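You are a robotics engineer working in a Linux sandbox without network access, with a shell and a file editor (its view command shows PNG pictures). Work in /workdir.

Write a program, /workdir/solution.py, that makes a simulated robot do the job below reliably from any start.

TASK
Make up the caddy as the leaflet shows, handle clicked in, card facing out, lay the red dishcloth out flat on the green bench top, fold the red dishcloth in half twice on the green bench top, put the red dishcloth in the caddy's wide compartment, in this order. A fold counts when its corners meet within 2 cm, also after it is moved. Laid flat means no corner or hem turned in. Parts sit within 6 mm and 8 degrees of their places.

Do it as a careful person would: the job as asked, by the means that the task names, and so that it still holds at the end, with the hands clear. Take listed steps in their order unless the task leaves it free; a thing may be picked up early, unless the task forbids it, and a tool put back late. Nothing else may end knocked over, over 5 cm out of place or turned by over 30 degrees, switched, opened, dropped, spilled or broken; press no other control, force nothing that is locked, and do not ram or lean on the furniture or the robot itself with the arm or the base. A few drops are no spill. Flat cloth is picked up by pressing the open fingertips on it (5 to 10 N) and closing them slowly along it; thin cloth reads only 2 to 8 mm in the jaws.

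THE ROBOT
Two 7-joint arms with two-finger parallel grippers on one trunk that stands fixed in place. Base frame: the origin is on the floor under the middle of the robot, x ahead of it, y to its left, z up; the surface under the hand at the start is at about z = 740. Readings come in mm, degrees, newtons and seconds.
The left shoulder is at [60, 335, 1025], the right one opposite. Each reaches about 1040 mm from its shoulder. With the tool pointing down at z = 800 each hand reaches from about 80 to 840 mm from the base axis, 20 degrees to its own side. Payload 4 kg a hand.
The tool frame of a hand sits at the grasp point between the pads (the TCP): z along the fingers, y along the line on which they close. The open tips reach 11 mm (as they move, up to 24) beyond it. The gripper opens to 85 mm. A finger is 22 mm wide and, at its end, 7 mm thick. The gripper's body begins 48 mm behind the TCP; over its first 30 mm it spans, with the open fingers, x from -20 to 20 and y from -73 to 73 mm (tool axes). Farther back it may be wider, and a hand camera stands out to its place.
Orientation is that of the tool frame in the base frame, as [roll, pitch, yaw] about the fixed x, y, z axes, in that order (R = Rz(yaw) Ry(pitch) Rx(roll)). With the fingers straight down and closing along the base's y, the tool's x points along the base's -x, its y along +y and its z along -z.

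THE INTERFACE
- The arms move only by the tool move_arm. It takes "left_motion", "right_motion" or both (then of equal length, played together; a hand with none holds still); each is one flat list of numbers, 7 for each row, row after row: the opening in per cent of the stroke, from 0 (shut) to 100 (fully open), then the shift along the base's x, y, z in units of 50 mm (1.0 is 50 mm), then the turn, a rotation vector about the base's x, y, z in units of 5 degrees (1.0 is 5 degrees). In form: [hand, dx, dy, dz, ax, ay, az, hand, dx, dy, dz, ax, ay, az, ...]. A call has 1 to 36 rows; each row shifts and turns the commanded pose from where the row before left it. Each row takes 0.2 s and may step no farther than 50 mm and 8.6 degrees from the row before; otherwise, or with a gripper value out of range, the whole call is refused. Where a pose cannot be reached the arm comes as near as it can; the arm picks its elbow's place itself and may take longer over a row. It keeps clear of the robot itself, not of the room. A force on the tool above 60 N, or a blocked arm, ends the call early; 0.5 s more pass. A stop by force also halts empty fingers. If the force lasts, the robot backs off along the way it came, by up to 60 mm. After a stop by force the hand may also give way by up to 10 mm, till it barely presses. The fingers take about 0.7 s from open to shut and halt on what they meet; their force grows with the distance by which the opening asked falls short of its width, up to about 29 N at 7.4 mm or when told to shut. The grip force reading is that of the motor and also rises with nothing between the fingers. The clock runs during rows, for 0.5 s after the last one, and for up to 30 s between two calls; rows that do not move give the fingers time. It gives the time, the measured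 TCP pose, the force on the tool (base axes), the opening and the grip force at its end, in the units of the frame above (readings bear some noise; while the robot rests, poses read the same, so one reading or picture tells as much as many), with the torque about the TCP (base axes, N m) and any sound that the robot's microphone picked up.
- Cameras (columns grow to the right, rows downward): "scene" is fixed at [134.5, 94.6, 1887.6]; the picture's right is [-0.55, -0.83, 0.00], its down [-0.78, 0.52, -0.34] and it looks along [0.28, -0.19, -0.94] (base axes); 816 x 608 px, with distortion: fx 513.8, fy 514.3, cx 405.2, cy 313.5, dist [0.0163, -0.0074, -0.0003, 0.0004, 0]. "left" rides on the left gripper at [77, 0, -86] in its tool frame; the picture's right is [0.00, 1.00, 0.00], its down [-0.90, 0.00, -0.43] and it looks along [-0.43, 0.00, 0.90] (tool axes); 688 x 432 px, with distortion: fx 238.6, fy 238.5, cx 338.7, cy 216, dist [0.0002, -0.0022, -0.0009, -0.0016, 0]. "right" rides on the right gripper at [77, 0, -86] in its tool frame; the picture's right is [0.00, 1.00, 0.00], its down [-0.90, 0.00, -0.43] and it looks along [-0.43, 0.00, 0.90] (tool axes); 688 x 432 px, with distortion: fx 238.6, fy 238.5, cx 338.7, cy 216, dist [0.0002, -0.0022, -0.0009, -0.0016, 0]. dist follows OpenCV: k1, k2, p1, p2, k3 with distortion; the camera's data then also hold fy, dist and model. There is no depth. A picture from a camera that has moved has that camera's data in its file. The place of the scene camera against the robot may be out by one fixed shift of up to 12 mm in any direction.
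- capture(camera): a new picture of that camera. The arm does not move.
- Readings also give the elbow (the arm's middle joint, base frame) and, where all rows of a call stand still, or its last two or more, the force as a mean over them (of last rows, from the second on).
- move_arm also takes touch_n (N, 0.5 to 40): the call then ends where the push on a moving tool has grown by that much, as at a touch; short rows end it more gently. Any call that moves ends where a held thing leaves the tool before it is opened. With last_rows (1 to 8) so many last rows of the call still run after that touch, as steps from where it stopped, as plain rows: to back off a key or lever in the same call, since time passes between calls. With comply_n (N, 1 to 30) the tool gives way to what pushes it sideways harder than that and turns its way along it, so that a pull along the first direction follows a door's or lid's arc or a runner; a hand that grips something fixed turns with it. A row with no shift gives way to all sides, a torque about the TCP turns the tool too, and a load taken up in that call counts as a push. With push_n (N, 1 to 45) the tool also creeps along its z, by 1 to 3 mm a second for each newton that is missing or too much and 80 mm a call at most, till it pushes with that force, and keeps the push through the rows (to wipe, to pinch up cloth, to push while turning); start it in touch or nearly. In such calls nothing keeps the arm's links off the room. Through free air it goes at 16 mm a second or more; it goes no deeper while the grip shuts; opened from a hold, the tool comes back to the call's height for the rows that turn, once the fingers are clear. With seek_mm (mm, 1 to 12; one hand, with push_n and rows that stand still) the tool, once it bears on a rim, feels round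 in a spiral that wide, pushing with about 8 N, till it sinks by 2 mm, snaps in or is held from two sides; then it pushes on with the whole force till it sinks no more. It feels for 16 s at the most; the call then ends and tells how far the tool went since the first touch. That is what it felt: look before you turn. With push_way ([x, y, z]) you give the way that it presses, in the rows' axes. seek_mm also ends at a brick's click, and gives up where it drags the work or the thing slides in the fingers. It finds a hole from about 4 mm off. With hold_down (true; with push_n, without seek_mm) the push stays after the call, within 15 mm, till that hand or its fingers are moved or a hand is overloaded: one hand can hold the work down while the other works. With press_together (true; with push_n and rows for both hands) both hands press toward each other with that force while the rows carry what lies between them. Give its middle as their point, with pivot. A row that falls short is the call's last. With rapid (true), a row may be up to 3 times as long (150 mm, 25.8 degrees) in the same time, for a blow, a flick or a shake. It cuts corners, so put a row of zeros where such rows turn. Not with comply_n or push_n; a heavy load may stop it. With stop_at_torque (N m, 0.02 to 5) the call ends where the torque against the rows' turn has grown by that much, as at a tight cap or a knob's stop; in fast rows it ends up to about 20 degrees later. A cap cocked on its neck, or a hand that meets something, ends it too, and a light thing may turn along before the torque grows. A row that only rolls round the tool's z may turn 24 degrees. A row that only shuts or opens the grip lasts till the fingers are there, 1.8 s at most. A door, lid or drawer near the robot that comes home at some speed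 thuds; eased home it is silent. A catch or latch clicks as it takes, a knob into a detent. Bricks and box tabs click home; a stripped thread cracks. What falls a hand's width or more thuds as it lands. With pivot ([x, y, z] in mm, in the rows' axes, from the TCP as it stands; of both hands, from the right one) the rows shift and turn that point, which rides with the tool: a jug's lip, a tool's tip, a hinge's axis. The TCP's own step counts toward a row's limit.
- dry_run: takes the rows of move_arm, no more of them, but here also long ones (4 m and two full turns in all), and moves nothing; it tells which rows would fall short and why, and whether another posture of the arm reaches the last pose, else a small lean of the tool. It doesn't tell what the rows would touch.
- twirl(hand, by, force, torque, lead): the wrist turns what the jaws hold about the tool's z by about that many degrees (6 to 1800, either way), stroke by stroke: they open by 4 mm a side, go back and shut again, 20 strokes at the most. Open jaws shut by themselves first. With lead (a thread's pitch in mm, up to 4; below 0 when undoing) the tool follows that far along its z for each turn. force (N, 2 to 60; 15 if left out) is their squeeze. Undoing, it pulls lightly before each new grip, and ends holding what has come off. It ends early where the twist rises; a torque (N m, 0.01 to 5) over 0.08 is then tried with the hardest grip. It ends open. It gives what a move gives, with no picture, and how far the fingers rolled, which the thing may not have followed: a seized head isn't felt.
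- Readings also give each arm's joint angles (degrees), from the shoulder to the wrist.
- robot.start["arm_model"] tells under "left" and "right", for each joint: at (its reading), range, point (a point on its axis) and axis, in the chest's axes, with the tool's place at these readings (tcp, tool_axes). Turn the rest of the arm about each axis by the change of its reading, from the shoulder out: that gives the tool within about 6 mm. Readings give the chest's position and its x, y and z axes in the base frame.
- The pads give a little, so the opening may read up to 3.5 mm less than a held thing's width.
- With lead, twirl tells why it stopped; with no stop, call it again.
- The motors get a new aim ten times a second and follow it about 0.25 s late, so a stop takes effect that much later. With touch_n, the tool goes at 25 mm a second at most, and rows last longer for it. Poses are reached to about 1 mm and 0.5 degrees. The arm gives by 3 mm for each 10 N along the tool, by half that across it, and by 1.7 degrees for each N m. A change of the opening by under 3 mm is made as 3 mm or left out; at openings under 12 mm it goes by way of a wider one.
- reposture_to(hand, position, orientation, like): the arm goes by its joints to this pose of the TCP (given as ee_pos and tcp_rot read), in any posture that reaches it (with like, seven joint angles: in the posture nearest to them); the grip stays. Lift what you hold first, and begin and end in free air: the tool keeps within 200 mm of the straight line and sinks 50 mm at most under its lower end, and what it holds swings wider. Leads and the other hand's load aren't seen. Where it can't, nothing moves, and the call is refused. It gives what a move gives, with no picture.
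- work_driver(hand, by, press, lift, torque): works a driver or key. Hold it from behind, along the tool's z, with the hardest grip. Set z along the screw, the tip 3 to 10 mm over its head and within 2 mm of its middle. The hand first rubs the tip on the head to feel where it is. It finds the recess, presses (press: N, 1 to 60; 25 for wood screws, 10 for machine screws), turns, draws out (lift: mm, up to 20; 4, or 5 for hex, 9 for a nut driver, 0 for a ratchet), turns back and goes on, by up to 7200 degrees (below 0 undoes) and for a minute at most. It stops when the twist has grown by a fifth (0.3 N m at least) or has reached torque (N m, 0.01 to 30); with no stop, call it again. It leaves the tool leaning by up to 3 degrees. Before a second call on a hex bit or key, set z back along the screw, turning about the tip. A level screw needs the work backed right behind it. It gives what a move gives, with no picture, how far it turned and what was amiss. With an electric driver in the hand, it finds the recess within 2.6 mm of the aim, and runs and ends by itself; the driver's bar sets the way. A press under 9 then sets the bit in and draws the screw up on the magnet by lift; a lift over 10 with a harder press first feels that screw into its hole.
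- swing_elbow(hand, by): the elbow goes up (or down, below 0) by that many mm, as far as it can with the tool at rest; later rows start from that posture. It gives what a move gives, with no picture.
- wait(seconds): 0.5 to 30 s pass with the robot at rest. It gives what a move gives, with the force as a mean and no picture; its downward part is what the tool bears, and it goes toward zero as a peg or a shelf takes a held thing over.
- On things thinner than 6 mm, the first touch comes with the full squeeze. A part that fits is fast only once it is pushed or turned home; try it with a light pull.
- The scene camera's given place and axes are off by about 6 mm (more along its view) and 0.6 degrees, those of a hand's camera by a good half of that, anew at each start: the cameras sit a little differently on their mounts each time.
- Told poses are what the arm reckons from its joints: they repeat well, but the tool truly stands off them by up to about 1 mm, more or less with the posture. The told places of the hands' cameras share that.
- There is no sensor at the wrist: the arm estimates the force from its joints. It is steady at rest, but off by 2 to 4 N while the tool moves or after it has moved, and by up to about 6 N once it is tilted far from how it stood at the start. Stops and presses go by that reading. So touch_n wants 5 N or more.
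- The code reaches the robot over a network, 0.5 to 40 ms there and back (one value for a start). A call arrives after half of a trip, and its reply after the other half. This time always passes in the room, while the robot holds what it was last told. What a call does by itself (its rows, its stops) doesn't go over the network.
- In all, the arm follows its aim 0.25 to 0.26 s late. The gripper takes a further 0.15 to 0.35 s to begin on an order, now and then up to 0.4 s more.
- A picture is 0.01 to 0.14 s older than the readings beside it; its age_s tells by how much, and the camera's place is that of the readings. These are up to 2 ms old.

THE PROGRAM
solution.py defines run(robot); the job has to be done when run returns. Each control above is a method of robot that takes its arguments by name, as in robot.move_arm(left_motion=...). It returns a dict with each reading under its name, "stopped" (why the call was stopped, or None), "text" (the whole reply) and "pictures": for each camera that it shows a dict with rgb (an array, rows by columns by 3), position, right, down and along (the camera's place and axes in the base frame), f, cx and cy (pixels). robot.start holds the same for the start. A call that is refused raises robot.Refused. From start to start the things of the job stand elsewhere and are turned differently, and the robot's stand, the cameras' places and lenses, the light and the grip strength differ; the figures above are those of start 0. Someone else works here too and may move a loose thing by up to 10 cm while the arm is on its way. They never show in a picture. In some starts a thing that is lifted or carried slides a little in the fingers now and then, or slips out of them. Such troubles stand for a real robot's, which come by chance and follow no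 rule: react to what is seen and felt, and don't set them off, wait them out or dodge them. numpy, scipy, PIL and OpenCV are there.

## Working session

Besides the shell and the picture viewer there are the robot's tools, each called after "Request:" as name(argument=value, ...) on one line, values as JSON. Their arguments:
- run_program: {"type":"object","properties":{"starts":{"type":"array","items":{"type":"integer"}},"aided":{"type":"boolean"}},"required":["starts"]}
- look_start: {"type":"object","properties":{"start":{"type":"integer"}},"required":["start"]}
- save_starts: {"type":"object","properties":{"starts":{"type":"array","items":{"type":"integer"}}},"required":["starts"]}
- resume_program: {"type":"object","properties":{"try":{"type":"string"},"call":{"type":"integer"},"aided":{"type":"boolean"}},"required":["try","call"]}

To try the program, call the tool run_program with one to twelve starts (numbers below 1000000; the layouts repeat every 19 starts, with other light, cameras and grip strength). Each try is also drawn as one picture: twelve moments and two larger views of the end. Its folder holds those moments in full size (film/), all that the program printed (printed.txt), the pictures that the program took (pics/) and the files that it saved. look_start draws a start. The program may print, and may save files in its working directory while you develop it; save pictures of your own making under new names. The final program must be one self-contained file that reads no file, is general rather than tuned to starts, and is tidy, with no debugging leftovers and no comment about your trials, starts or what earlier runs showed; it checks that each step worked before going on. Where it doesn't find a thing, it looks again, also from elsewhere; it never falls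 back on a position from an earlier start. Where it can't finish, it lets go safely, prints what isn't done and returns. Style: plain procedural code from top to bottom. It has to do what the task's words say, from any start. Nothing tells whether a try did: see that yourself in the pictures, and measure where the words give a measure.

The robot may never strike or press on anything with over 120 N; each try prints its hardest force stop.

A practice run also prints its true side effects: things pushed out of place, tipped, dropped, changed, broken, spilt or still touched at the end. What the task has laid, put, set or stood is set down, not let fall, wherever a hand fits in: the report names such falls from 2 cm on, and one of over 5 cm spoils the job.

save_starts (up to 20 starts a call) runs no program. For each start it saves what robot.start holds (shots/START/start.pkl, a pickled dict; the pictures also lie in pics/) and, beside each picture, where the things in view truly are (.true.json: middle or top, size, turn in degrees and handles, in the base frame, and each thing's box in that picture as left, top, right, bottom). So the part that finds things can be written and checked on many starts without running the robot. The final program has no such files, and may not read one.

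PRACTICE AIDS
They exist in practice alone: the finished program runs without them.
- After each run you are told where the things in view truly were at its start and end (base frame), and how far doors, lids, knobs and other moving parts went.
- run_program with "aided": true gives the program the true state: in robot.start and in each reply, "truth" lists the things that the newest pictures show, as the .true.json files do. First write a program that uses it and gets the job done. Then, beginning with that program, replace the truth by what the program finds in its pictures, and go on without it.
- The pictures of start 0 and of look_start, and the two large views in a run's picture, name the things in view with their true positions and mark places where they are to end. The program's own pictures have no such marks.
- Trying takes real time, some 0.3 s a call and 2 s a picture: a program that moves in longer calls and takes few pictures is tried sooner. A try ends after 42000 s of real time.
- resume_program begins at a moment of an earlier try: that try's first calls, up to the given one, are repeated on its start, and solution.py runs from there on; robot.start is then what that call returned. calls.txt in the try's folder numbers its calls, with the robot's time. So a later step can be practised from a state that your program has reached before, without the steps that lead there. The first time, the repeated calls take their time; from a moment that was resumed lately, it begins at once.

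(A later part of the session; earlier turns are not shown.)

```bash
cd /workdir; cat src/g_cloth.py
```

```text
# ---------------------------------------------------------------- handling the cloth

def view_cloth(hand="left", z=1045.0):
    """The cloth as a hand sees it from above; looks again where it is not wholly in the picture."""
    set_opening(hand, 85)
    rest(other(hand))
    for rise in (0, 20, 70, 70):
        cloth = see_cloth(look(hand, [*state["cloth"], BENCH_Z], z + rise, 180), state["cloth"])
        SHOW(cloth)  #D
        state["cloth"] = state["middle"] if cloth is None else (cloth["outline"].min(0) + cloth["outline"].max(0)) / 2
        if cloth is not None and (cloth["whole"] or rise == 70):
            return cloth
    raise Trouble("the dishcloth is not to be seen")


def slide_fingers(hands, by, drift=None, **options):
    """Opens or shuts the fingers slowly by so much; the hands drift by a level step or sway in their places."""
    count = max(1, int(min(abs(np.clip(by, -state["opening"][hand], 85)) for hand in hands) / 4))
    plan = {}
    for hand in hands:
        opening = max(0, state["opening"][hand] + by)
        sway = 0.75 * tool_axes(here(hand))[:2, 1]
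        steps = [sway * (-1) ** i * (1 + (i > 0)) if drift is None else np.asarray(drift) / count for i in range(count)]
        plan[hand] = [row(hand, here(hand), shifted(here(hand), step), w)
                      for step, w in zip(steps, np.linspace(state["opening"][hand], opening, count + 1)[1:])]
        plan[hand] += [row(hand, here(hand), here(hand), opening)] * 2
        set_opening(hand, opening)
        state["holds"].pop(hand, None)
    while plan[hands[0]]:
        stopped = play(plan, **options)["stopped"] or ""
        done = int(stopped.split()[3]) if stopped.startswith("stopped in row") and "left the tool" in stopped else count + 2
        plan = {hand: rows[done:] for hand, rows in plan.items()}


def touch_pose(hand, place, yaw, lean=(0.0, 0.0)):
    """The pose that sets both fingertips on a place; far off or close by, the tool leans across its closing line."""
    p = pose(place, BENCH_Z + TIP, yaw, lean)
    way = heading(yaw) * np.sign(heading(yaw) @ (p[:2] - SHOULDER[hand][:2]))
    for _ in range(22):
        p[4:] += way * (1 if stretch_of(hand, p) > 705 else -1 if cramped(hand, p) else 0)
    return shifted(p, -18 * tool_axes(p)[:2, 2])


def is_clear(place, along):
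    """Whether open fingers that close along a way at a place stand clear of the caddy and the tray."""
    reach = 14 + 30 * abs(along[1])
    return state["caddy"][1] + 135 + reach < place[1] < state["tray edge"] - reach


def approach(spots):
    """Paths that bring hands to just over their poses, from their own sides, and an idle hand out of the way."""
    paths = {}
    for hand in HANDS:
        up = within_reach(hand, at_height(here(hand), max(here(hand)[2], 930)))
        if hand in spots:
            p = spots[hand]
            aside = shifted(at_height(p, 950), 110 * SIDE_OF[hand] * LEFTWARD)
            paths[hand] = [up, within_reach(hand, aside), within_reach(hand, at_height(p, 870)), shifted(p, dz=24)]
        elif hand not in state["holds"]:
            paths[hand] = [up] + [rest_pose(hand)] * 3
    return paths


def press_on(spots, press):
    """Sets the open fingertips down on the cloth and presses; fingers that splay under that are set down anew."""
    for less in (0, 1, 2):
        move_both({h: [shifted(p, dz=4 - (state["opening"][h] - 42) / 4)] for h, p in spots.items()}, speed=25, touch_n=10)
        play({h: [row(h, here(h), here(h))] * 3 for h in spots}, push_n=press - less)
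        if less == 2 or all(width(h) < state["opening"][h] + 3 for h in spots):
            return
        print("splayed", [width(h) for h in spots])  #D
        move_both({h: [shifted(p, dz=6)] for h, p in spots.items()}, speed=50)


def come_over(spots, openings):
    state["opening"].update(openings)
    if any(cramped(h, p) for h, p in spots.items()) or not can_follow(approach(spots)):
        raise Setback("the arms do not reach that part of the dishcloth")
    move_both(approach(spots))


def lift_pinched(hands):
    """Lifts the shut fingers a little; gives those hands that hold the cloth."""
    print("pinch", [(h, here(h), width(h)) for h in hands]); TC()  #D
    move_both({h: [shifted(here(h), dz=22)] for h in hands}, speed=60)
    print("   lifted", [width(h) for h in hands])  #D
    holding = [hand for hand in hands if width(hand) > 1.6]
    state["holds"].update(dict.fromkeys(holding, 0.5))
    return holding


def pinch(spots, opening=42.0, press=7.0, drift=None):
    """Pinches the cloth up from the bench; a hand that misses tries again, wider and harder."""
    come_over(spots, dict.fromkeys(spots, opening))
    for extra in (0, 1, 2):
        if extra:
            grip(list(spots), opening + 6 * extra)
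        press_on(spots, press + extra)
        slide_fingers(list(spots), SHUT, drift, push_n=press + extra)
        holding = lift_pinched(list(spots))
        spots = {hand: p for hand, p in spots.items() if hand not in holding}
        if not spots:
            return
    raise Slipped("the fingers get no hold of the dishcloth")


def pinch_doubled(spots, offset, way):
    """Takes both layers of doubled cloth by its middle line; the lower one lies offset at the near, right hand.

    There one finger stands farther out, so that the fingertips roll up both layers alike; they rise before they clamp.
    """
    far_out = abs(offset @ way) > 5
    aims = {"left": 0 * way, "right": way * (7 * np.sign(offset @ way) if far_out else 0.75 * offset @ way)}
    spots = {hand: shifted(p, aims[hand]) for hand, p in spots.items()}
    come_over(spots, {"left": 69, "right": 80 if far_out else 70})
    for _ in range(2):
        move_both({hand: [shifted(p, dz=6)] for hand, p in spots.items()}, speed=50)
        misses = {hand: off_centre(take(hand), here(hand), width(hand), way) + aims[hand] for hand in HANDS}
        print("centre", [(here(h), width(h), misses[h]) for h in HANDS], offset)  #D
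        spots = {hand: shifted(p, misses[hand] + way * ((here(hand) - p)[:2] @ way)) for hand, p in spots.items()}
    move_both({hand: [shifted(p, dz=4)] for hand, p in spots.items()}, speed=50)
    press_on(spots, 4)
    print("pressed", [(here(h), width(h), off_centre(take(h), here(h), width(h), way) + aims[h]) for h in HANDS]); TC()  #D
    if far_out:
        slide_fingers(HANDS, -56, push_n=6)
        take("right"); TC()  #D
        slide_fingers(["left"], SHUT, push_n=6)
        for _ in range(2):
            move("right", at_height(here("right"), spots["right"][2] + 7.5), speed=30)
        slide_fingers(["right"], SHUT, -aims["right"] / 2)
    else:
        slide_fingers(HANDS, SHUT, push_n=6)
    if len(lift_pinched(HANDS)) < 2:
        raise Slipped("the fingers get no hold of the doubled dishcloth")


def release(hands, opening=32.0):
    """Opens the fingers just over the bench so that the pinched lip falls forward, and draws them out from under it."""
    opening_paths, leaving_paths = {}, {}
    for hand in hands:
        set_opening(hand, opening)
        state["holds"].pop(hand, None)
        slope = max(0, -tool_axes(here(hand))[0, 2])
        opening_paths[hand] = [shifted(here(hand), d * AHEAD, d - 2 + 2 * d * slope) for d in (2, 4, 6)]
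        clear = shifted(opening_paths[hand][-1], (5 + 45 * slope) * AHEAD, 50 * (1 - slope))
        leaving_paths[hand] = [within_reach(hand, clear), within_reach(hand, pose(clear, 930, clear[3], clear[4:] * [0, 1]))]
    move_both(opening_paths, speed=18)
    move_both(leaving_paths, speed=150)


def spread(way):
    """Undoes both pinches on the bench: the rear fingers hold the cloth while the front ones draw the ridge flat."""
    play({h: [row(h, here(h), here(h))] * 7 for h in HANDS}, push_n=8)
    slide_fingers(HANDS, 50, 25 * way, push_n=9)
    move_both({h: [shifted(here(h), 18 * way)] for h in HANDS}, speed=30, push_n=6)
    move_both({h: [shifted(here(h), dz=100)] for h in HANDS}, speed=150)


def put_cloth_down():
    """Lowers whatever the hands still hold of the cloth onto the free part of the bench, and lets go."""
    holding = [hand for hand in HANDS if hand in state["holds"]]
    state["holds"].clear()
    for hand in HANDS:
        if hand not in holding:
            set_opening(hand, 60)
            withdraw(hand)
    if holding:
        middle = np.mean([here(hand)[:2] for hand in holding], 0)
        shift = state["middle"] + [50, 0] - middle
        over = {h: at_height(shifted(here(h), shift), max(here(h)[2], 900)) for h in holding}
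        with suppress(Setback):
            move_both({h: [within_reach(h, p), within_reach(h, at_height(p, 790))] for h, p in over.items()})
            release(holding, 50)
        state["cloth"] = state["middle"]
    for hand in holding:
        set_opening(hand, 60)
        withdraw(hand)


# ---------------------------------------------------------------- carrying the cloth in both hands

def toe_in(span, yaws):
    """How far the fingers of two hands lean together when close; most where a camera lies between them."""
    return 0 if span >= 180 else 5 if span >= 150 or yaws["left"] - yaws["right"] > 90 else max(11, (148 - span) / 3.5)


def abreast(middle, span, z, yaws, lean=0.0, line=LEFTWARD):
    """Poses of both hands a span apart along a line, with their fingers leaning ahead."""
    return {hand: within_reach(hand, pose(middle + side * span / 2 * line, z, yaws[hand],
                                          lean * AHEAD - side * toe_in(span, yaws) * line))
            for hand, side in SIDE_OF.items()}


def as_paths(stations):
    return {hand: [station[hand] for station in stations] for hand in HANDS}


def hand_span():
    return np.linalg.norm((here("left") - here("right"))[:2])


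def lane():
    """How far to the left the cloth is laid down."""
    return np.clip(0, state["middle"][1] - 70, state["middle"][1] + 70)


def lifting(holds, yaws, top):
    """The stations on which two hands lift the cloth and turn to stand abreast over the middle of the lane."""
    middle, line = (holds["left"] + holds["right"])[:2] / 2, (holds["left"] - holds["right"])[:2]
    return [abreast(middle + share * ([state["middle"][0], lane()] - middle), np.linalg.norm(line), 860 + share * (top - 860),
                    {hand: holds[hand][3] + share * (yaws[hand] - holds[hand][3]) for hand in HANDS},
                    line=heading(angle_of(line) + share * wrap(90 - angle_of(line))))
            for share in np.linspace(0, 1, 4)]


def laying(path, span, yaws):
    """The stations along a path, each of whose points is a way behind the front edge, y, a height and a lean."""
    return [abreast(np.array([state["front"] + x, y]), span, z, yaws, lean) for x, y, z, lean in path]


def drawing_in(length, y, end, lean=-45.0):
    """The path on which doubled cloth is drawn in over the bench's front edge, so that no hem lands on its tip.

    The fingers point back along the cloth, since a bend at their tips shifts the layers against each other.
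    """
    low = BENCH_Z + 15 + TIP * heading(lean)[0]
    return [(-32, y, 795 + length, 0), (-30, y, 722 + length, -8), (32, y, 688 + length, 0.8 * lean),
            (145, y, low + 7, lean), (end, y, low, lean)]


def spreading_out(way, top, end=272):
    """The path on which cloth is laid down by its hem; going ahead, it is drawn in over the bench's front edge."""
    if way[0] > 0:
        path = (-32, top, 0), (-32, 955, 0), (70, 872, 5), (200, 810, 15), (end - 10, 803, 20), (end, 790, 20), (end, 767, 0)
    else:
        path = (355, 1008, 0), (295, 975, 0), (98, 805, -20), (88, 790, -20), (88, 767, 0)
    return [(x, lane(), z, lean) for x, z, lean in path]


def plan_carry(places, turns, path, lean=0.0):
    """The poses at which to pinch two places and the yaws at which to lay them down along a path, if the arms can."""
    line = places["left"] - places["right"]
    span = np.linalg.norm(line)
    for left_yaw, right_yaw in ((270, 90), (270, 270), (90, 90), (90, 270))[:3 + (span > 225)]:
        yaws, spots = {"left": left_yaw, "right": right_yaw}, {}
        for hand, side in SIDE_OF.items():
            wanted, easy = yaws[hand] + turns[hand], easy_yaw(hand, places[hand])
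            yaw = np.clip(wanted, easy - 158, easy + 158)
            toe = side * toe_in(span, yaws) * unit(line)
            p = touch_pose(hand, places[hand], yaw, lean * left_of(-unit(line)) - toe)
            if abs(yaw - wanted) < 15 and not cramped(hand, p):
                spots[hand] = p
        if len(spots) == 2:
            coming, going = approach(spots), as_paths(lifting(spots, yaws, path[0][2]) + laying(path, span, yaws))
            if can_follow({hand: coming[hand] + going[hand] for hand in HANDS}):
                return spots, yaws
    return None


def plan_across(right, left, insets, path, lean=0.0):
    """The plan for carrying the cloth by a line across it, pinched so far in from the line's ends."""
    along = unit(left - right)
    places = {"right": right + insets[0] * along, "left": left - insets[1] * along}
    return plan_carry(places, dict.fromkeys(HANDS, wrap(angle_of(along) - 90)), path, lean)


def carry(yaws, path, longest=0.0):
    """Lets the cloth hang from both hands, draws it taut up to a longest span, and lays it down along a path."""
    top = path[0][2]
    move_both(as_paths(lifting({hand: here(hand) for hand in HANDS}, yaws, top)), speed=180)
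    span = longest or hand_span() - 2
    if longest > hand_span() + 12:
        taut = abreast(np.array([state["middle"][0], lane()]), longest, top, yaws)
        if move_both(as_paths([taut]), speed=25, touch_n=7)["stopped"]:
            span = hand_span() - 8
        print("stretch", longest, hand_span(), force("left"), force("right"))  #D
    stations = laying(path, span, yaws)
    move_both(as_paths(stations[:1]), speed=180)
    print("hangs", [(here(h), width(h)) for h in HANDS]); TC()  #D
    move_both(as_paths(stations[1:]), speed=140)
    print("laid", [(here(h), width(h)) for h in HANDS]); TC()  #D


# ---------------------------------------------------------------- laying the cloth out

def lay_by_hem(cloth, last_way):
    """Takes the best hem, other than the one held last, near both its ends and lays the cloth out; gives the way."""
    choices = [(hem["worth"] + 25 * way[0] - 10 * (hem["into"] @ way) + 60 * min(0, hem["into"] @ last_way), hem, way)
               for hem in hems_of(cloth) for way in (AHEAD, -AHEAD)
               if hem["into"] @ way < 0.45 and all(is_clear(p["place"], p["into"]) for p in hem["pinches"])]
    for worth, hem, way in sorted(choices, key=lambda choice: -choice[0]):
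        print("hem", [(p["place"], p["corner"]) for p in hem["pinches"]], "len %d worth %d" % (hem["length"], worth), way)  #D
        pinches = dict(zip(HANDS, hem["pinches"][::-int(way[0])]))
        path = spreading_out(way, 1020 if hem["length"] > SIDE - 45 else 1080)
        plan = plan_carry({hand: pinches[hand]["place"] for hand in HANDS},
                          {hand: wrap(angle_of(pinches[hand]["into"]) - angle_of(-way)) for hand in HANDS}, path)
        if plan:
            pinch(plan[0])
            carry(plan[1], path, hem["length"] + 2)
            spread(way)
            return way
    return None


def trail(cloth, place, along, opening):
    """Lets the cloth hang by a place and draws it to one side, so that its lowest corner trails; gives the hand."""
    hand = "left" if place[1] > 0 else "right"
    way = SIDE_OF[hand] * LEFTWARD
    turn = angle_of(-way) - angle_of(tip_of(cloth, place - cloth["middle"])["inward"])
    start, end = state["middle"] - 160 * way, state["middle"] + 215 * way
    yaw, last = min(((y, y + turn + k) for y in angle_of(along) + 90 + np.arange(-540, 541, 180) for k in (-360, 0, 360)),
                    key=lambda yaws: abs(yaws[1] - yaws[0]) + abs(yaws[1] - 180 - 90 * SIDE_OF[hand]) / 2 + 100 * sum(
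                        twist_of(hand, pose(xy, 0, y)) for xy, y in ((place, yaws[0]), (start, yaws[1]), (end, yaws[1]))))
    print("trail", hand, place, yaw, last)  #D
    pinch({hand: touch_pose(hand, place, yaw)}, opening)
    travel(hand, shifted(here(hand), dz=200), pose(start, 1165, last))
    TC()  #D
    travel(hand, pose(state["middle"] + 80 * way, 960, last), pose(end, 860, last), speed=180)
    return hand


def open_out(cloth, place, along, opening=42.0):
    """Trails the cloth from one hand, takes it near its tail with the other, and lays it down stretched between them.

    Where the tail is too short for that, the cloth is left lying with its tail drawn out.
    """
    hand = trail(cloth, place, along, opening)
    free, way = other(hand), SIDE_OF[hand] * LEFTWARD
    set_opening(free, 85)
    tail = state["middle"] - 60 * way
    cloth = see_cloth(look(free, [*tail, BENCH_Z], 970, 180), tail)
    SHOW(cloth)  #D
    if cloth is None:
        raise Slipped("the dishcloth is not where it was drawn to")
    held = here(hand)[:3] + TIP * tool_axes(here(hand))[:, 2]
    beside = [c for c in cloth["corners"] if 235 < np.linalg.norm(held - [*c["tip"], BENCH_Z]) < SIDE and free_hem(cloth, c)[0] > 60]
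    if beside:
        place, along = place_by_corner(cloth, beside[0])
    else:
        place, along = place_by_tail(cloth, tip_of(cloth, -way)["tip"])
    if np.linalg.norm(place - held[:2]) < 170 or not is_clear(place, along):
        print("no trail")  #D
        travel(hand, at_height(shifted(here(hand), -20 * way), 790))
        return release([hand], 50)
    print("second", len(beside), place, along, np.linalg.norm(held - [*place, BENCH_Z]))  #D
    pinch({free: touch_pose(free, place, nearest_yaw(free, place, angle_of(along) + 90, near=180 + 90 * SIDE_OF[free]))})
    turn = wrap(90 - angle_of(here("left") - here("right")))
    yaws = {h: np.clip(here(h)[3] + turn, 180 - 55 * side - 150, 180 - 55 * side + 150) for h, side in SIDE_OF.items()}
    carry(yaws, spreading_out(AHEAD, 1100, 295), min(np.linalg.norm(held - [*place, BENCH_Z]) + 10, 320))
    release(HANDS, 50)


def turn_over(cloth):
    """Lays the cloth on its other face, with a deep flap on top that falls open when it is next lifted."""
    middle, way, size = rectangle_of(cloth, AHEAD)
    line = middle - (size[0] / 2 - 95) * way
    ticks = section(cloth, line, left_of(way))[0]
    path = drawing_in(170, lane(), 260)
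    plan = plan_across(line + ticks[0] * left_of(way), line + ticks[-1] * left_of(way), (16, 16), path)
    if plan:
        print("turn over")  #D
        pinch(plan[0])
        carry(plan[1], path)
        release(HANDS)


def clear_places(cloth):
    """The places by the cloth's corners that a hand is free to pinch, or else one on the side towards the free bench."""
    places = [place_by_corner(cloth, corner) for corner in cloth["corners"] + [tip_of(cloth)]]
    return [p for p in places if is_clear(*p)] or [place_by_corner(cloth, tip_of(cloth, state["middle"] - cloth["middle"]))]


def lay_out_flat():
    """Works on the cloth until it is seen to lie flat; gives that view. A narrow pinch takes one layer of several."""
    way, best, stale = np.zeros(2), 0.0, 0
    for _ in range(ROUNDS):
        cloth = view_cloth()
        if lies_flat(cloth):
            return cloth
        share = cloth["area"] / SIDE ** 2
        best, stale = (share, 0) if share > best + 0.03 else (best, stale + 1)
        try:
            if is_pack(cloth) and stale % 3 < 2 and is_clear(*place_on_top(cloth)):
                print("unfold")  #D
                way = AHEAD
                open_out(cloth, *place_on_top(cloth), opening=34)
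            elif stale > 2 and share > 0.85:
                way, best = AHEAD, 0.0
                turn_over(cloth)
            else:
                way = None if stale > 2 else lay_by_hem(cloth, way)
                if way is None:
                    way, best = AHEAD, 0.0 if stale > 2 else best
                    places = clear_places(cloth)
                    open_out(cloth, *places[stale % len(places)])
            state["cloth"] = np.array([state["middle"][0] + 10, lane()])
        except Setback as setback:
            print("SETBACK", setback)  #D
            way = np.zeros(2)
            put_cloth_down()
    raise Trouble("the dishcloth does not come to lie flat")


# ---------------------------------------------------------------- folding and stowing

def check_folded(cloth, breadth, leeway):
    """Makes sure that the cloth is a rectangle of half its length and this breadth, with no layer jutting out."""
    size = rectangle_of(cloth, AHEAD)[2]
    print("FOLDED", size, "%.2f" % (cloth["area"] / (SIDE / 2 * breadth)), "jut %.1f" % jut_of(cloth)); TC()  #D
    if max(jut_of(cloth), size[0] - SIDE / 2 - 3, size[1] - breadth - 7) > leeway or cloth["area"] < 0.43 * SIDE * breadth:
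        raise Setback("the dishcloth's corners do not meet")
    return cloth


def plan_fold(line, insets, path):
    plan = plan_across(*line, insets, path)
    if not plan:
        raise Setback("the arms do not reach the dishcloth's middle line")
    return plan


def fold(yaws, path):
    """Lays cloth that is held by its middle line down in half, with the fold ahead; gives the view of it."""
    carry(yaws, path)
    release(HANDS)
    state["cloth"] = np.array([state["front"] + path[-1][0] - 60, path[-1][1]])
    return view_cloth(z=1000)


def fold_first(cloth):
    path = drawing_in(117, lane(), max(195, 480 - state["front"]))
    spots, yaws = plan_fold(fold_line(cloth, AHEAD), (16, 16), path)
    pinch(spots)
    return check_folded(fold(yaws, path), SIDE, 18)


def fold_second(cloth, leeway):
    line, path = fold_line(cloth, -LEFTWARD), drawing_in(105, 40, max(180, 440 - state["front"]), -32)
    spots, yaws = plan_fold(line, (27, 14), path)
    pinch_doubled(spots, *layer_offset(cloth, *line))
    return check_folded(fold(yaws, path), SIDE / 2, leeway)


def stow(cloth):
    """Draws the caddy up to the folded cloth, takes the cloth by its fold and draws it in over the caddy's rim.

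    The near fingers stay on the flat of the cloth while the far ones push all its layers up against them.
    """
    rest("left")
    bring_caddy(np.array([state["front"] + 165, cloth["outline"][:, 1].min() - 200, -180]), BY_POCKET, state["caddy"][:2])
    cloth = check_folded(view_cloth(z=1000), SIDE / 2, 22)
    middle, way, _ = rectangle_of(cloth, AHEAD)
    lip = middle + (section(cloth, middle, way)[0][-1] - 20) * way
    ticks = section(cloth, lip - 20 * way, left_of(way))[0]
    x, y = on(state["caddy"], (155, 0)) - [state["front"], 0]
    path = [(x - 35, lane(), 925, 0), (x - 35, y, 925, 0), (x - 35, y, 868, 0), (x + 15, y, 832, 0), (x + 65, y, 787, 0), (x + 132, y, 778, 0)]
    plan = plan_across(lip + ticks[0] * left_of(way), lip + ticks[-1] * left_of(way), (20, 20), path, -5)
    if not plan:
        raise Setback("the arms do not reach the dishcloth's fold")
    pinch(plan[0], opening=72, press=6, drift=-35 * way)
    carry(plan[1], path)
    release(HANDS)
    state["cloth"] = on(state["caddy"], (60, 0))
    cloth = check_folded(view_cloth("right", 980), SIDE / 2, 18)
    if np.abs(cloth["outline"] - on(state["caddy"], (50, 0))).max() > 112:
        raise Setback("the dishcloth does not lie within the wide compartment")


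def clear_caddy():
    """Takes the cloth out of the caddy, if it lies there, and stands the caddy aside."""
    cloth = view_cloth("right")
    middle = on(state["caddy"], (60, 0))
    places = np.argwhere(cv2.erode(cloth["mask"], disc(25)))[:, ::-1] + cloth["origin"]
    distances = np.linalg.norm(places - middle, axis=1)
    if np.any(distances < 55):
        pinch({"right": shifted(touch_pose("right", places[distances.argmin()], 180), dz=10)}, 36)
        travel("right", at_height(here("right"), 1170))
        put_cloth_down()
    park_caddy()


def fold_and_stow_cloth():
    """Lays the cloth out, folds it twice and stows it; where a step goes wrong, begins anew with laying it out."""
    stowing = False
    for attempt in range(ATTEMPTS):
        try:
            if stowing:
                clear_caddy()
            stowing = False
            state["step"] = 1
            cloth = lay_out_flat()
            print("FLAT"); TC()  #D
            state["step"] = 2
            cloth = fold_second(fold_first(cloth), 15 + attempt)
            state["step"], stowing = 3, True
            return stow(cloth)
        except Setback as setback:
            print("SETBACK", setback)  #D
            put_cloth_down()
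    raise Trouble("the dishcloth does not stay folded")


# ---------------------------------------------------------------- the job

def let_go_safely():
    """Sets down whatever is held and takes the hands clear, as far as the arms allow."""
    try:
        if state["step"] == 0 and "left" in state["holds"]:
            set_back(*state["taken"])
        put_cloth_down()
    except (Trouble, state["robot"].Refused):
        grip(HANDS, 85)


def run(robot):
    state.clear()
    state.update(robot=robot, step=0, holds={}, mount={hand: np.zeros(6) for hand in HANDS},
                 opening={hand: 85.0 for hand in HANDS})
    note(robot.start)
    try:
        make_up_caddy()
        fold_and_stow_cloth()
        print("Done: the caddy is made up and the folded dishcloth lies in its wide compartment.")
    except (Trouble, robot.Refused) as trouble:
        let_go_safely()
        print(f"Stopped, as {trouble}. Not done: {'; '.join(STEPS[state['step']:])}.")
```

```bash
cd /workdir; cat src/d_see_parts.py; cat src/b_motion.py
```

```text
# ---------------------------------------------------------------- seeing rigid things

def on(place, xy):
    """A point or points of a thing's own frame on the bench; a place is x, y and yaw."""
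    xy = np.asarray(xy, float)
    return place[:2] + xy[..., :1] * heading(place[2]) + xy[..., 1:2] * heading(place[2] + 90)


def edge(start, end, outward, drop, spacing=7.0):
    """Samples of a straight edge: point, tangent, outward way, and the height of the side below it."""
    start, end = np.array(start, float), np.array(end, float)
    count = max(2, int(np.linalg.norm(end - start) / spacing))
    return [[*point, *unit(end - start), *outward, drop] for point in np.linspace(start, end, count)]


def box(half_x, half_y, z, drop, corner=3.0):
    ends = [edge((s * half_x, corner - half_y, z), (s * half_x, half_y - corner, z), (s, 0, 0), drop, min(7, half_y / 3))
            for s in (-1, 1)]
    sides = [edge((corner - half_x, s * half_y, z), (half_x - corner, s * half_y, z), (0, s, 0), drop) for s in (-1, 1)]
    return sum(ends + sides, [])


def ring(x, y, z, radius, drop, outward=1):
    ways = [heading(angle) for angle in range(0, 360, 15)]
    return [[x + radius * w[0], y + radius * w[1], z, *left_of(w), 0, *(outward * w), 0, drop] for w in ways]


def outline_of(name):
    """A thing's edges over its foot, the colour that sets it off, and the contrast to be expected."""
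    if name == "caddy":
        edges = [e for e in box(154.3, 104.5, 40, 40, 14) if not (abs(e[0] - 50) < 42 and e[7] > 0)]
        edges += edge((18, 135.2, 36), (82, 135.2, 36), (0, 1, 0), 36, 4)
        for s in (-1, 1):
            edges += edge((50 + s * 36, 114, 36), (50 + s * 36, 131, 36), (s, 0, 0), 36, 4)
        return np.array([e for e in edges if e[0] > -48 or "insert" not in state]), "teal", 0.25
    if name == "insert":
        edges = box(40, 98, 30, 30) + sum((ring(HOLE_X, y, 30, r, 2, -1) for y, r in HOLES.values()), [])
        return np.array(edges), "white", 0.4
    if name == "handle":
        edges = edge((-3, -52, 130), (-3, 52, 130), (0, 0, 1), 0)
        for s in (-1, 1):
            edges += edge((0, s * 91.5, 40), (0, s * 91.5, 80), (0, s, 0), 0, 4)
            edges += edge((-3, s * 60.3, 94), (-3, s * 60.3, 122), (0, s, 0), 0, 4)
            edges += edge((-3, s * 66, 85), (-3, s * 86, 85), (0, 0, 1), 0)
        return np.array(edges), "teal", 0.3
    if name == "card":
        ends = [edge((x, 0, 38), (x, 0, 50), (np.sign(x), 0, 0), 0, 3) for x in (-45, 45)]
        return np.array(sum(ends, []) + edge((-42, 0, 55), (42, 0, 55), (0, 0, 1), 0)), "pale", 0.2
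    edges, colour, contrast = {"brush": (ring(0, 0, 45, 21.5, 3), "wood", 0.1),
                               "tub": (ring(0, 0, 99, 23.5, 20), "white", 0.4),
                               "bottle": (ring(0, 0, 128, 12.3, 10), "white", 0.5),
                               "pad": (box(31, 10, 49, 20), "green", 0.25),
                               "fallen pad": (box(31, 25, 20, 20), "green", 0.25)}[name]
    return np.array(edges), colour, contrast


def colour_map(picture, colour):
    """How much each pixel has of a colour, measured against the brightness round it."""
    rgb = cv2.GaussianBlur(picture["rgb"].astype(np.float32), (0, 0), 0.7)
    return rgb @ np.float32(COLOURS[colour]) / (cv2.GaussianBlur(rgb.mean(2), (0, 0), 8) + 10)


def frame_of(place, foot):
    """The axes and the foot point of a thing; the place of a propped thing goes on with its rise, pitch and roll."""
    x, y, yaw, rise, pitch, roll = np.pad(place, (0, 6 - len(place)))
    return turn_matrix([0, 0, yaw]) @ turn_matrix([roll, -pitch, 0]), np.array([x, y, foot + rise])


def placed(edges, place, foot):
    """The points, tangents and outward ways of edges in the base frame."""
    axes, origin = frame_of(place, foot)
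    return edges[:, :3] @ axes.T + origin, edges[:, 3:6] @ axes.T, edges[:, 6:9] @ axes.T


def apart(place, other_place):
    return np.linalg.norm(place[:2] - other_place[:2])


def search(picture, name, foot, near, radius, turn):
    """The place, within a radius and a turn of another, at which a thing's outline shows best."""
    edges, colour, contrast = outline_of(name)
    image = colour_map(picture, colour)[:picture["free rows"] + 10]
    size = np.linalg.norm(edges[:, :2], axis=1).max()
    step = 4.0 if size > 150 else 1.5
    margin, count = int(size / step) + 4, 2 * int(radius / step) + 1
    half = (margin + count // 2) * step
    plans, best = {}, (-1.0, near[:3])

    def window(point):
        z = round(point[2])
        if z not in plans:
            plans[z] = plan_view(picture, image, near, half, z, step, np.nan)
        j, i = margin + np.round(point[:2] / step).astype(int)
        return plans[z][i:i + count, j:j + count]

    for yaw in near[2] + np.linspace(-turn, turn, 2 * int(np.radians(turn) * size / step / 2) + 1):
        points, _, outward = placed(edges[::1 + len(edges) // 80], [0, 0, yaw], foot)
        steps = [window(p - 1.6 * step * w) - window(p + 1.6 * step * w) for p, w in zip(points, outward)]
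        score = np.nan_to_num(np.clip(np.array(steps) / contrast, -1, 1)).mean(0)
        i, j = np.unravel_index(score.argmax(), score.shape)
        if score[i, j] > best[0]:
            best = score[i, j], np.array([*(near[:2] + step * (np.array([j, i]) - count // 2)), yaw])
    return best[1]


def find_edges(picture, image, edges, place, foot, reach, contrast):
    """For the edges that the camera sees free: which they are, their normals, and the pixels where they lie."""
    points, tangent, outward = placed(edges, place, foot)
    pixels = project(picture, points)
    normal = (project(picture, points + tangent) - pixels)[:, ::-1] * [1, -1]
    normal *= np.sign(np.sum(normal * (project(picture, points + outward) - pixels), 1))[:, None]
    normal /= np.linalg.norm(normal, axis=1)[:, None] + 1e-9
    to_camera = picture["position"] - points
    free = edges[:, 9] * np.sum(to_camera * outward, 1) < 0.6 * to_camera[:, 2]
    free &= (np.abs(pixels[:, 0] - picture["cx"]) < 330) & (pixels[:, 1] > 5) & (pixels[:, 1] < picture["free rows"])
    ticks = np.arange(-reach - 1, reach + 1.1, 0.25)
    lines = (pixels[:, None] + ticks[:, None] * normal[:, None]).astype(np.float32)
    profile = cv2.remap(image, lines[..., 0], lines[..., 1], cv2.INTER_CUBIC)
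    fall, ticks = profile[:, :-8] - profile[:, 8:], ticks[4:-4]
    peak = fall.argmax(1)
    weights = np.clip(fall - 0.7 * fall.max(1)[:, None], 1e-9, None) * (np.abs(ticks - ticks[peak, None]) < 2)
    seen = free & (fall.max(1) > 0.3 * contrast) & (peak > 0) & (peak < len(ticks) - 1)
    offset = weights @ ticks / weights.sum(1)
    return seen, normal[seen], (pixels + offset[:, None] * normal)[seen], free


def fit(pictures, name, foot, place, calibrate=False):
    """Fits a thing's outline to pictures: its place, the share of agreeing edges on its worst axis, and the camera's mount."""
    edges, colour, contrast = outline_of(name)
    images = [colour_map(picture, colour) for picture in pictures]
    count = len(place)
    leeway = np.array([200, 200, 50, 10, 15, 8][:count] + [1.0] + ([3, 3, 3, 0.2, 0.2, 0.2] if calibrate else []))
    change = np.zeros(len(leeway))

    def views(change):
        return [remounted(picture, change[-6:]) if calibrate else picture for picture in pictures]

    def misses(change):
        points = placed(edges, place + change[:count], foot)[0]
        return np.concatenate([np.sum((project(view, points[seen]) - pixels) * normal, 1) + change[count]
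                               for view, (seen, normal, pixels, _) in zip(views(change), found)])

    for reach in (9, 6, 3, 2) if len(leeway) > 4 else (5, 3, 2):
        found = [find_edges(view, image, edges, place + change[:count], foot, reach, contrast)
                 for view, image in zip(views(change), images)]
        change = least_squares(lambda c: np.append(misses(c), c / leeway), change, loss="soft_l1", f_scale=0.3).x
    facing = np.abs(edges[:, 6:9])
    agreeing = (np.abs(misses(change)) < 1) @ np.concatenate([facing[f[0]] for f in found])
    due = np.maximum(sum(f[3] @ facing for f in found), facing.sum(0) / 4)
    return place + change[:count], min(agreeing[due > 0] / due[due > 0]), change[count + 1:]


def spot(picture, name, foot, near, radius, turn):
    """A thing's place in a picture, or None where it does not show well; of two likely places, the nearer counts."""
    turn = 0 if name in HOLES else turn
    fits = [fit([picture], name, foot, search(picture, name, foot, near, *leeway), not picture["calibrated"])
            for leeway in ((15, min(turn, 6)), (radius, turn))]
    place, share, _ = max(fits, key=lambda found: found[1] - apart(found[0], near) / 1000)
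    if name == "insert" and picture["calibrated"]:
        fits = [fit([picture], name, foot, np.append(place, [abs(pitch) * 0.7, pitch, 0])) for pitch in (0, 15, -15)]
        propped, agreement, _ = max(fits, key=lambda found: found[1])
        print("propped", propped, "%.2f %.2f" % (agreement, share))  #D
        if agreement > share:
            place, share = propped if np.linalg.norm(propped[4:]) > 5 else place, agreement
    print("spot", name, place, "%.2f" % share, ERR(name, place))  #D
    if name in HOLES:
        place[2] = near[2]
    return place if share > 0.55 else None


def caddy_unmoved():
    """Whether those edges of the caddy that the left hand has in view are where they were."""
    edges, colour, contrast = outline_of("caddy")
    picture = take("left")
    seen, _, _, free = find_edges(picture, colour_map(picture, colour), edges, state["caddy"], BENCH_Z, 3, contrast)
    print("unmoved", seen.sum(), free.sum())  #D
    return seen.sum() > 0.4 * free.sum() + 2


def locate(hand, name, foot, near):
    """Finds a thing from above, with a held part kept high; where it does not show, from higher up and other sides."""
    aim, turn, z = VIEWS[name]
    z = max(z, here(hand)[2]) if hand in state["holds"] else z
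    height = foot + outline_of(name)[0][:, 2].mean()
    views = [(0, 0, 100, 15), (0, 90, 170, 60), (-45, 60, 170, 90), (45, 60, 170, 90)]
    for _ in range(6):
        swing, rise, radius, leeway = views[0]
        picture = look(hand, [*on(near, aim), height], z + rise, near[2] + turn + swing)
        place = spot(picture, name, foot, near, radius, leeway)
        if place is None:
            views = views[1:] + views[:1]
        elif rise or apart(place, near) > 25:
            near, views = place, sorted(views, key=lambda view: view[1])
        else:
            return place
    raise Trouble(f"the {name} is not to be seen")


def calibrate(hand, caddy):
    """Finds how a hand's camera sits on its mount, and the caddy's place, from five views of its rim."""
    views = [((0, 100), 960, 180), ((0, -60), 1000, 180), ((0, -10), 930, 90), ((0, 60), 960, 10), ((50, 90), 910, 110)]
    for _ in range(3):
        pictures = [look(hand, [*(caddy[:2] + shift), BENCH_Z + 40], z, 180 + SIDE_OF[hand] * (yaw - 180))
                    for shift, z, yaw in views]
        place, share, mount = fit(pictures, "caddy", BENCH_Z, caddy, calibrate=True)
        print("calibrate", hand, place, "%.2f" % share, mount, ERR("caddy", place))  #D
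        if share > 0.7:
            state["mount"][hand] = mount
            return place
        caddy = locate(hand, "caddy", BENCH_Z, caddy)
    raise Trouble("the caddy is not to be seen")


def bench_corner(picture):
    """The bench top's front right corner, a finger's breadth inside of where its green begins."""
    def first_rise(slope):
        return np.flatnonzero(slope > 0.4 * slope.max())[0] + 15

    red, green, blue = np.moveaxis(picture["rgb"].astype(np.float32) + 20, 2, 0)
    middle, half = np.array([400, -400]), 400
    plan = plan_view(picture, np.log(green * green / (red * blue)), middle, half, BENCH_Z)
    along_y, along_x = np.gradient(cv2.GaussianBlur(np.clip(plan, 0, 0.25), (0, 0), 4))
    front = 170 + first_rise(np.median(along_x[400:750, 170:450], 0))
    return middle - half + [front, 100 + first_rise(np.median(along_y[100:500, front + 20:front + 250], 1))]


# ---------------------------------------------------------------- geometry

def unit(v):
    v = np.asarray(v, float)
    return v / max(np.linalg.norm(v), 1e-9)


def heading(angle):
    return np.array([np.cos(np.radians(angle)), np.sin(np.radians(angle))])


def left_of(way):
    return np.array([-way[1], way[0]])


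def angle_of(v):
    return float(np.degrees(np.arctan2(v[1], v[0])))


def wrap(angle, period=360.0):
    return (angle + period / 2) % period - period / 2


def turn_matrix(vector):
    return Rotation.from_rotvec(vector, degrees=True).as_matrix()


def pose(xy, z, yaw, lean=(0.0, 0.0)):
    """A tool pose: place, yaw, and the lean of the fingers towards x and y in degrees."""
    return np.array([xy[0], xy[1], z, yaw, lean[0], lean[1]], float)


def tool_axes(p):
    return turn_matrix([p[5], -p[4], 0]) @ turn_matrix([0, 0, p[3]]) @ np.diag([-1.0, 1.0, -1.0])


def shifted(p, dxy=(0.0, 0.0), dz=0.0):
    return p + np.array([dxy[0], dxy[1], dz, 0, 0, 0])


def at_height(p, z):
    return shifted(p, dz=z - p[2])


# ---------------------------------------------------------------- arms

def other(hand):
    return "right" if hand == "left" else "left"


def note(reply):
    """Keeps a reply's readings and follows each tool's yaw without wrapping it."""
    state["reply"] = reply
    state["clicked"] = state.get("clicked") or "snap" in reply["text"] or "click" in reply["text"]
    for hand in HANDS:
        axes = Rotation.from_euler("xyz", reply[hand + "_tcp_rot"], degrees=True).as_matrix()
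        lean = unit(axes[:2, 2]) * np.degrees(np.arccos(np.clip(-axes[2, 2], -1, 1)))
        upright = turn_matrix([-lean[1], lean[0], 0]) @ axes
        place = np.array(reply[hand + "_ee_pos"], float)
        expected = easy_yaw(hand, place) - SIDE_OF[hand] * reply[hand + "_joint angles"][6]
        yaw = expected + wrap(angle_of(-upright[:2, 0]) - expected)
        state[hand] = pose(place, place[2], yaw, lean)
    return reply


def here(hand):
    return state[hand].copy()


def width(hand):
    return state["reply"][hand + "_width"]


def force(hand):
    return np.array(state["reply"][hand + "_wrist_force"], float)


def row(hand, start, end, opening=None):
    turn = Rotation.from_matrix(tool_axes(end) @ tool_axes(start).T).as_rotvec(degrees=True)
    opening = state["opening"][hand] if opening is None else opening
    return [min(100.0, opening / 0.85), *((end - start)[:3] / 50), *(turn / 5)]


def play(rows, **options):
    """Plays rows for one or both hands, up to the first stop."""
    count = len(next(iter(rows.values())))
    calls = -(-count // 36)
    for part in np.array_split(np.arange(count), calls):
        motion = {hand + "_motion": [float(v) for i in part for v in rows[hand][i]] for hand in rows}
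        reply = note(state["robot"].move_arm(**motion, **options))
        if reply["stopped"]:
            break
    return reply


def steps_along(paths, stride, turn):
    """The hands' poses, in step, through equally long lists of poses, at most so many mm and degrees apart."""
    steps = {hand: [here(hand)] for hand in paths}
    for leg in zip(*paths.values()):
        ways = [end - steps[hand][-1] for hand, end in zip(paths, leg)]
        count = max(max(np.linalg.norm(w[:3]) / stride, np.linalg.norm(w[3:]) / turn) for w in ways)
        for hand, end in zip(paths, leg):
            steps[hand] += list(np.linspace(steps[hand][-1], end, max(1, int(np.ceil(count))) + 1)[1:])
    return steps


def can_follow(paths):
    """Whether the arms could go through these poses, by a dry run."""
    steps = steps_along(paths, 400, 60)
    motion = {h + "_motion": [float(v) for a, b in zip(s, s[1:]) for v in row(h, a, b)] for h, s in steps.items()}
    text = state["robot"].dry_run(**motion)["text"]
    if "every row is in reach" not in text: print("dry", text[:300])  #D
    return "every row is in reach" in text


def move_both(paths, speed=220.0, turn=40.0, **options):
    """Moves the hands through equally long lists of poses, in step, at mm/s and degrees/s."""
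    while True:
        steps = steps_along(paths, speed / 5, turn / 5)
        reply = play({h: [row(h, a, b) for a, b in zip(s, s[1:])] for h, s in steps.items()}, **options)
        interrupted = "left the tool" in (reply["stopped"] or "")
        if interrupted:
            note(state["robot"].wait(seconds=0.7))
        check_holds()
        if not interrupted:
            break
        done = int(np.argmin(sum(np.linalg.norm(np.array(s[1:]) - here(h), axis=1) for h, s in steps.items())))
        paths = {h: s[min(done + 2, len(s) - 1):] for h, s in steps.items()}
    if not options:
        for hand in paths:
            if np.linalg.norm((here(hand) - steps[hand][-1])[:3]) > 12:
                raise Setback(f"the {hand} arm did not get where it was sent")
    return reply


def check_holds():
    """Raises Slipped if a hand that should hold something has shut on nothing."""
    for hand, least in list(state["holds"].items()):
        if width(hand) < least:
            del state["holds"][hand]
            raise Slipped(f"the {hand} hand lost its hold")


def move(hand, *poses, **options):
    return move_both({hand: poses}, **options)


def set_opening(hand, opening):
    """The opening that the hand's next rows ask for."""
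    state["opening"][hand] = opening


def grip(hands, opening, step=85.0, **options):
    """Brings the fingers to an opening, by at least the step in each row."""
    hands = [hands] if isinstance(hands, str) else hands
    count = max(1, int(min(abs(state["opening"][h] - opening) for h in hands) / step))
    plan = {}
    for hand in hands:
        openings = np.linspace(state["opening"][hand], opening, count + 1)[1:]
        plan[hand] = [row(hand, here(hand), here(hand), w) for w in openings]
        set_opening(hand, opening)
        state["holds"].pop(hand, None)
    return play(plan, **options)


def easy_yaw(hand, xy):
    """The yaw at which the last joint is in the middle of its range."""
    return angle_of(np.asarray(xy[:2]) - SHOULDER[hand][:2]) + 180


def twist_of(hand, p):
    """By how much a pose turns the last joint beyond its comfortable range."""
    return max(0, abs(p[3] - easy_yaw(hand, p)) - 158)


def nearest_yaw(hand, xy, yaw, period=180.0, near=None):
    """Of the yaws that differ by the period, the comfortable one nearest to the present one."""
    near = here(hand)[3] if near is None else near
    return min((yaw + period * k for k in range(-8, 9)), key=lambda y: abs(y - near) + 100 * twist_of(hand, pose(xy, 0, y)))


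def wrist_of(hand, p):
    """The way from shoulder to wrist; the arm is straight when it is 735 mm long."""
    return p[:3] - 310 * tool_axes(p)[:, 2] - SHOULDER[hand]


def stretch_of(hand, p):
    return np.linalg.norm(wrist_of(hand, p))


def cramped(hand, p):
    """Whether a pose folds the elbow shut, stands the upper arm upright or brings the tool in line with the forearm."""
    wrist, tool = wrist_of(hand, p), tool_axes(p)[:, 2]
    length = np.clip(np.linalg.norm(wrist), 200, 730)
    rise = np.arctan2(wrist[2], np.linalg.norm(wrist[:2]))
    upper_arm = np.degrees(rise + np.arccos((length ** 2 + 78645) / (842 * length)))
    forearm = np.degrees(rise - np.arccos((length ** 2 - 78645) / (628 * length)))
    return length < 255 or upper_arm > 85 or forearm - angle_of([tool[:2] @ unit(wrist[:2]), tool[2]]) < 11


def within_reach(hand, p):
    """The pose, leaned so that the arm is neither stretched straight nor cramped."""
    away = unit(p[:2] - SHOULDER[hand][:2])
    p = p.copy()
    for _ in range(45):
        if stretch_of(hand, p) > 690:
            p[4:] += away
        elif cramped(hand, p):
            p[4] -= 1
        else:
            break
    return p


def travel(hand, *poses, speed=240.0):
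    """Moves a hand through free air, leaning it on the way wherever the arm needs that."""
    path = [here(hand), *poses]
    steps = []
    for start, end in zip(path, path[1:]):
        count = int(max(np.linalg.norm((end - start)[:3]) / (speed / 5 - 4), np.linalg.norm((end - start)[3:]) / 8)) + 1
        steps += [within_reach(hand, p) for p in np.linspace(start, end, count + 1)[1:]]
    move(hand, *steps, speed=speed, turn=42)


def go_to(hand, p, z=930.0):
    """Goes up to a height at least, across, and down to a pose."""
    z = max(z, p[2], here(hand)[2])
    travel(hand, at_height(here(hand), z), at_height(p, z), p)


def rest_pose(hand):
    place = SHOULDER[hand][:2] + [360, 200 * SIDE_OF[hand]]
    return pose(place, 1000, easy_yaw(hand, place))


def rest(hand):
    """Takes a hand out to its own side, unless it is there."""
    if np.linalg.norm((here(hand) - rest_pose(hand))[:3]) > 20:
        go_to(hand, rest_pose(hand))


def withdraw(hand):
    """Takes an empty hand up and aside from wherever it has stopped, and on to an easy posture."""
    aside = shifted(here(hand), 90 * SIDE_OF[hand] * LEFTWARD)
    with suppress(Setback):
        travel(hand, shifted(here(hand), dz=60), at_height(aside, max(aside[2], 950)))
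    with suppress(state["robot"].Refused):
        ready_arm(hand)


def ready_arm(hand):
    """Brings an arm to an easy posture, with the elbow up and the last joint centred."""
    p = pose(SHOULDER[hand][:2] + [450, 0], 1020, 180)
    turn = Rotation.from_matrix(tool_axes(p)).as_euler("xyz", degrees=True)
    note(state["robot"].reposture_to(hand=hand, position=p[:3].tolist(), orientation=turn.tolist(), like=EASY_JOINTS))
```

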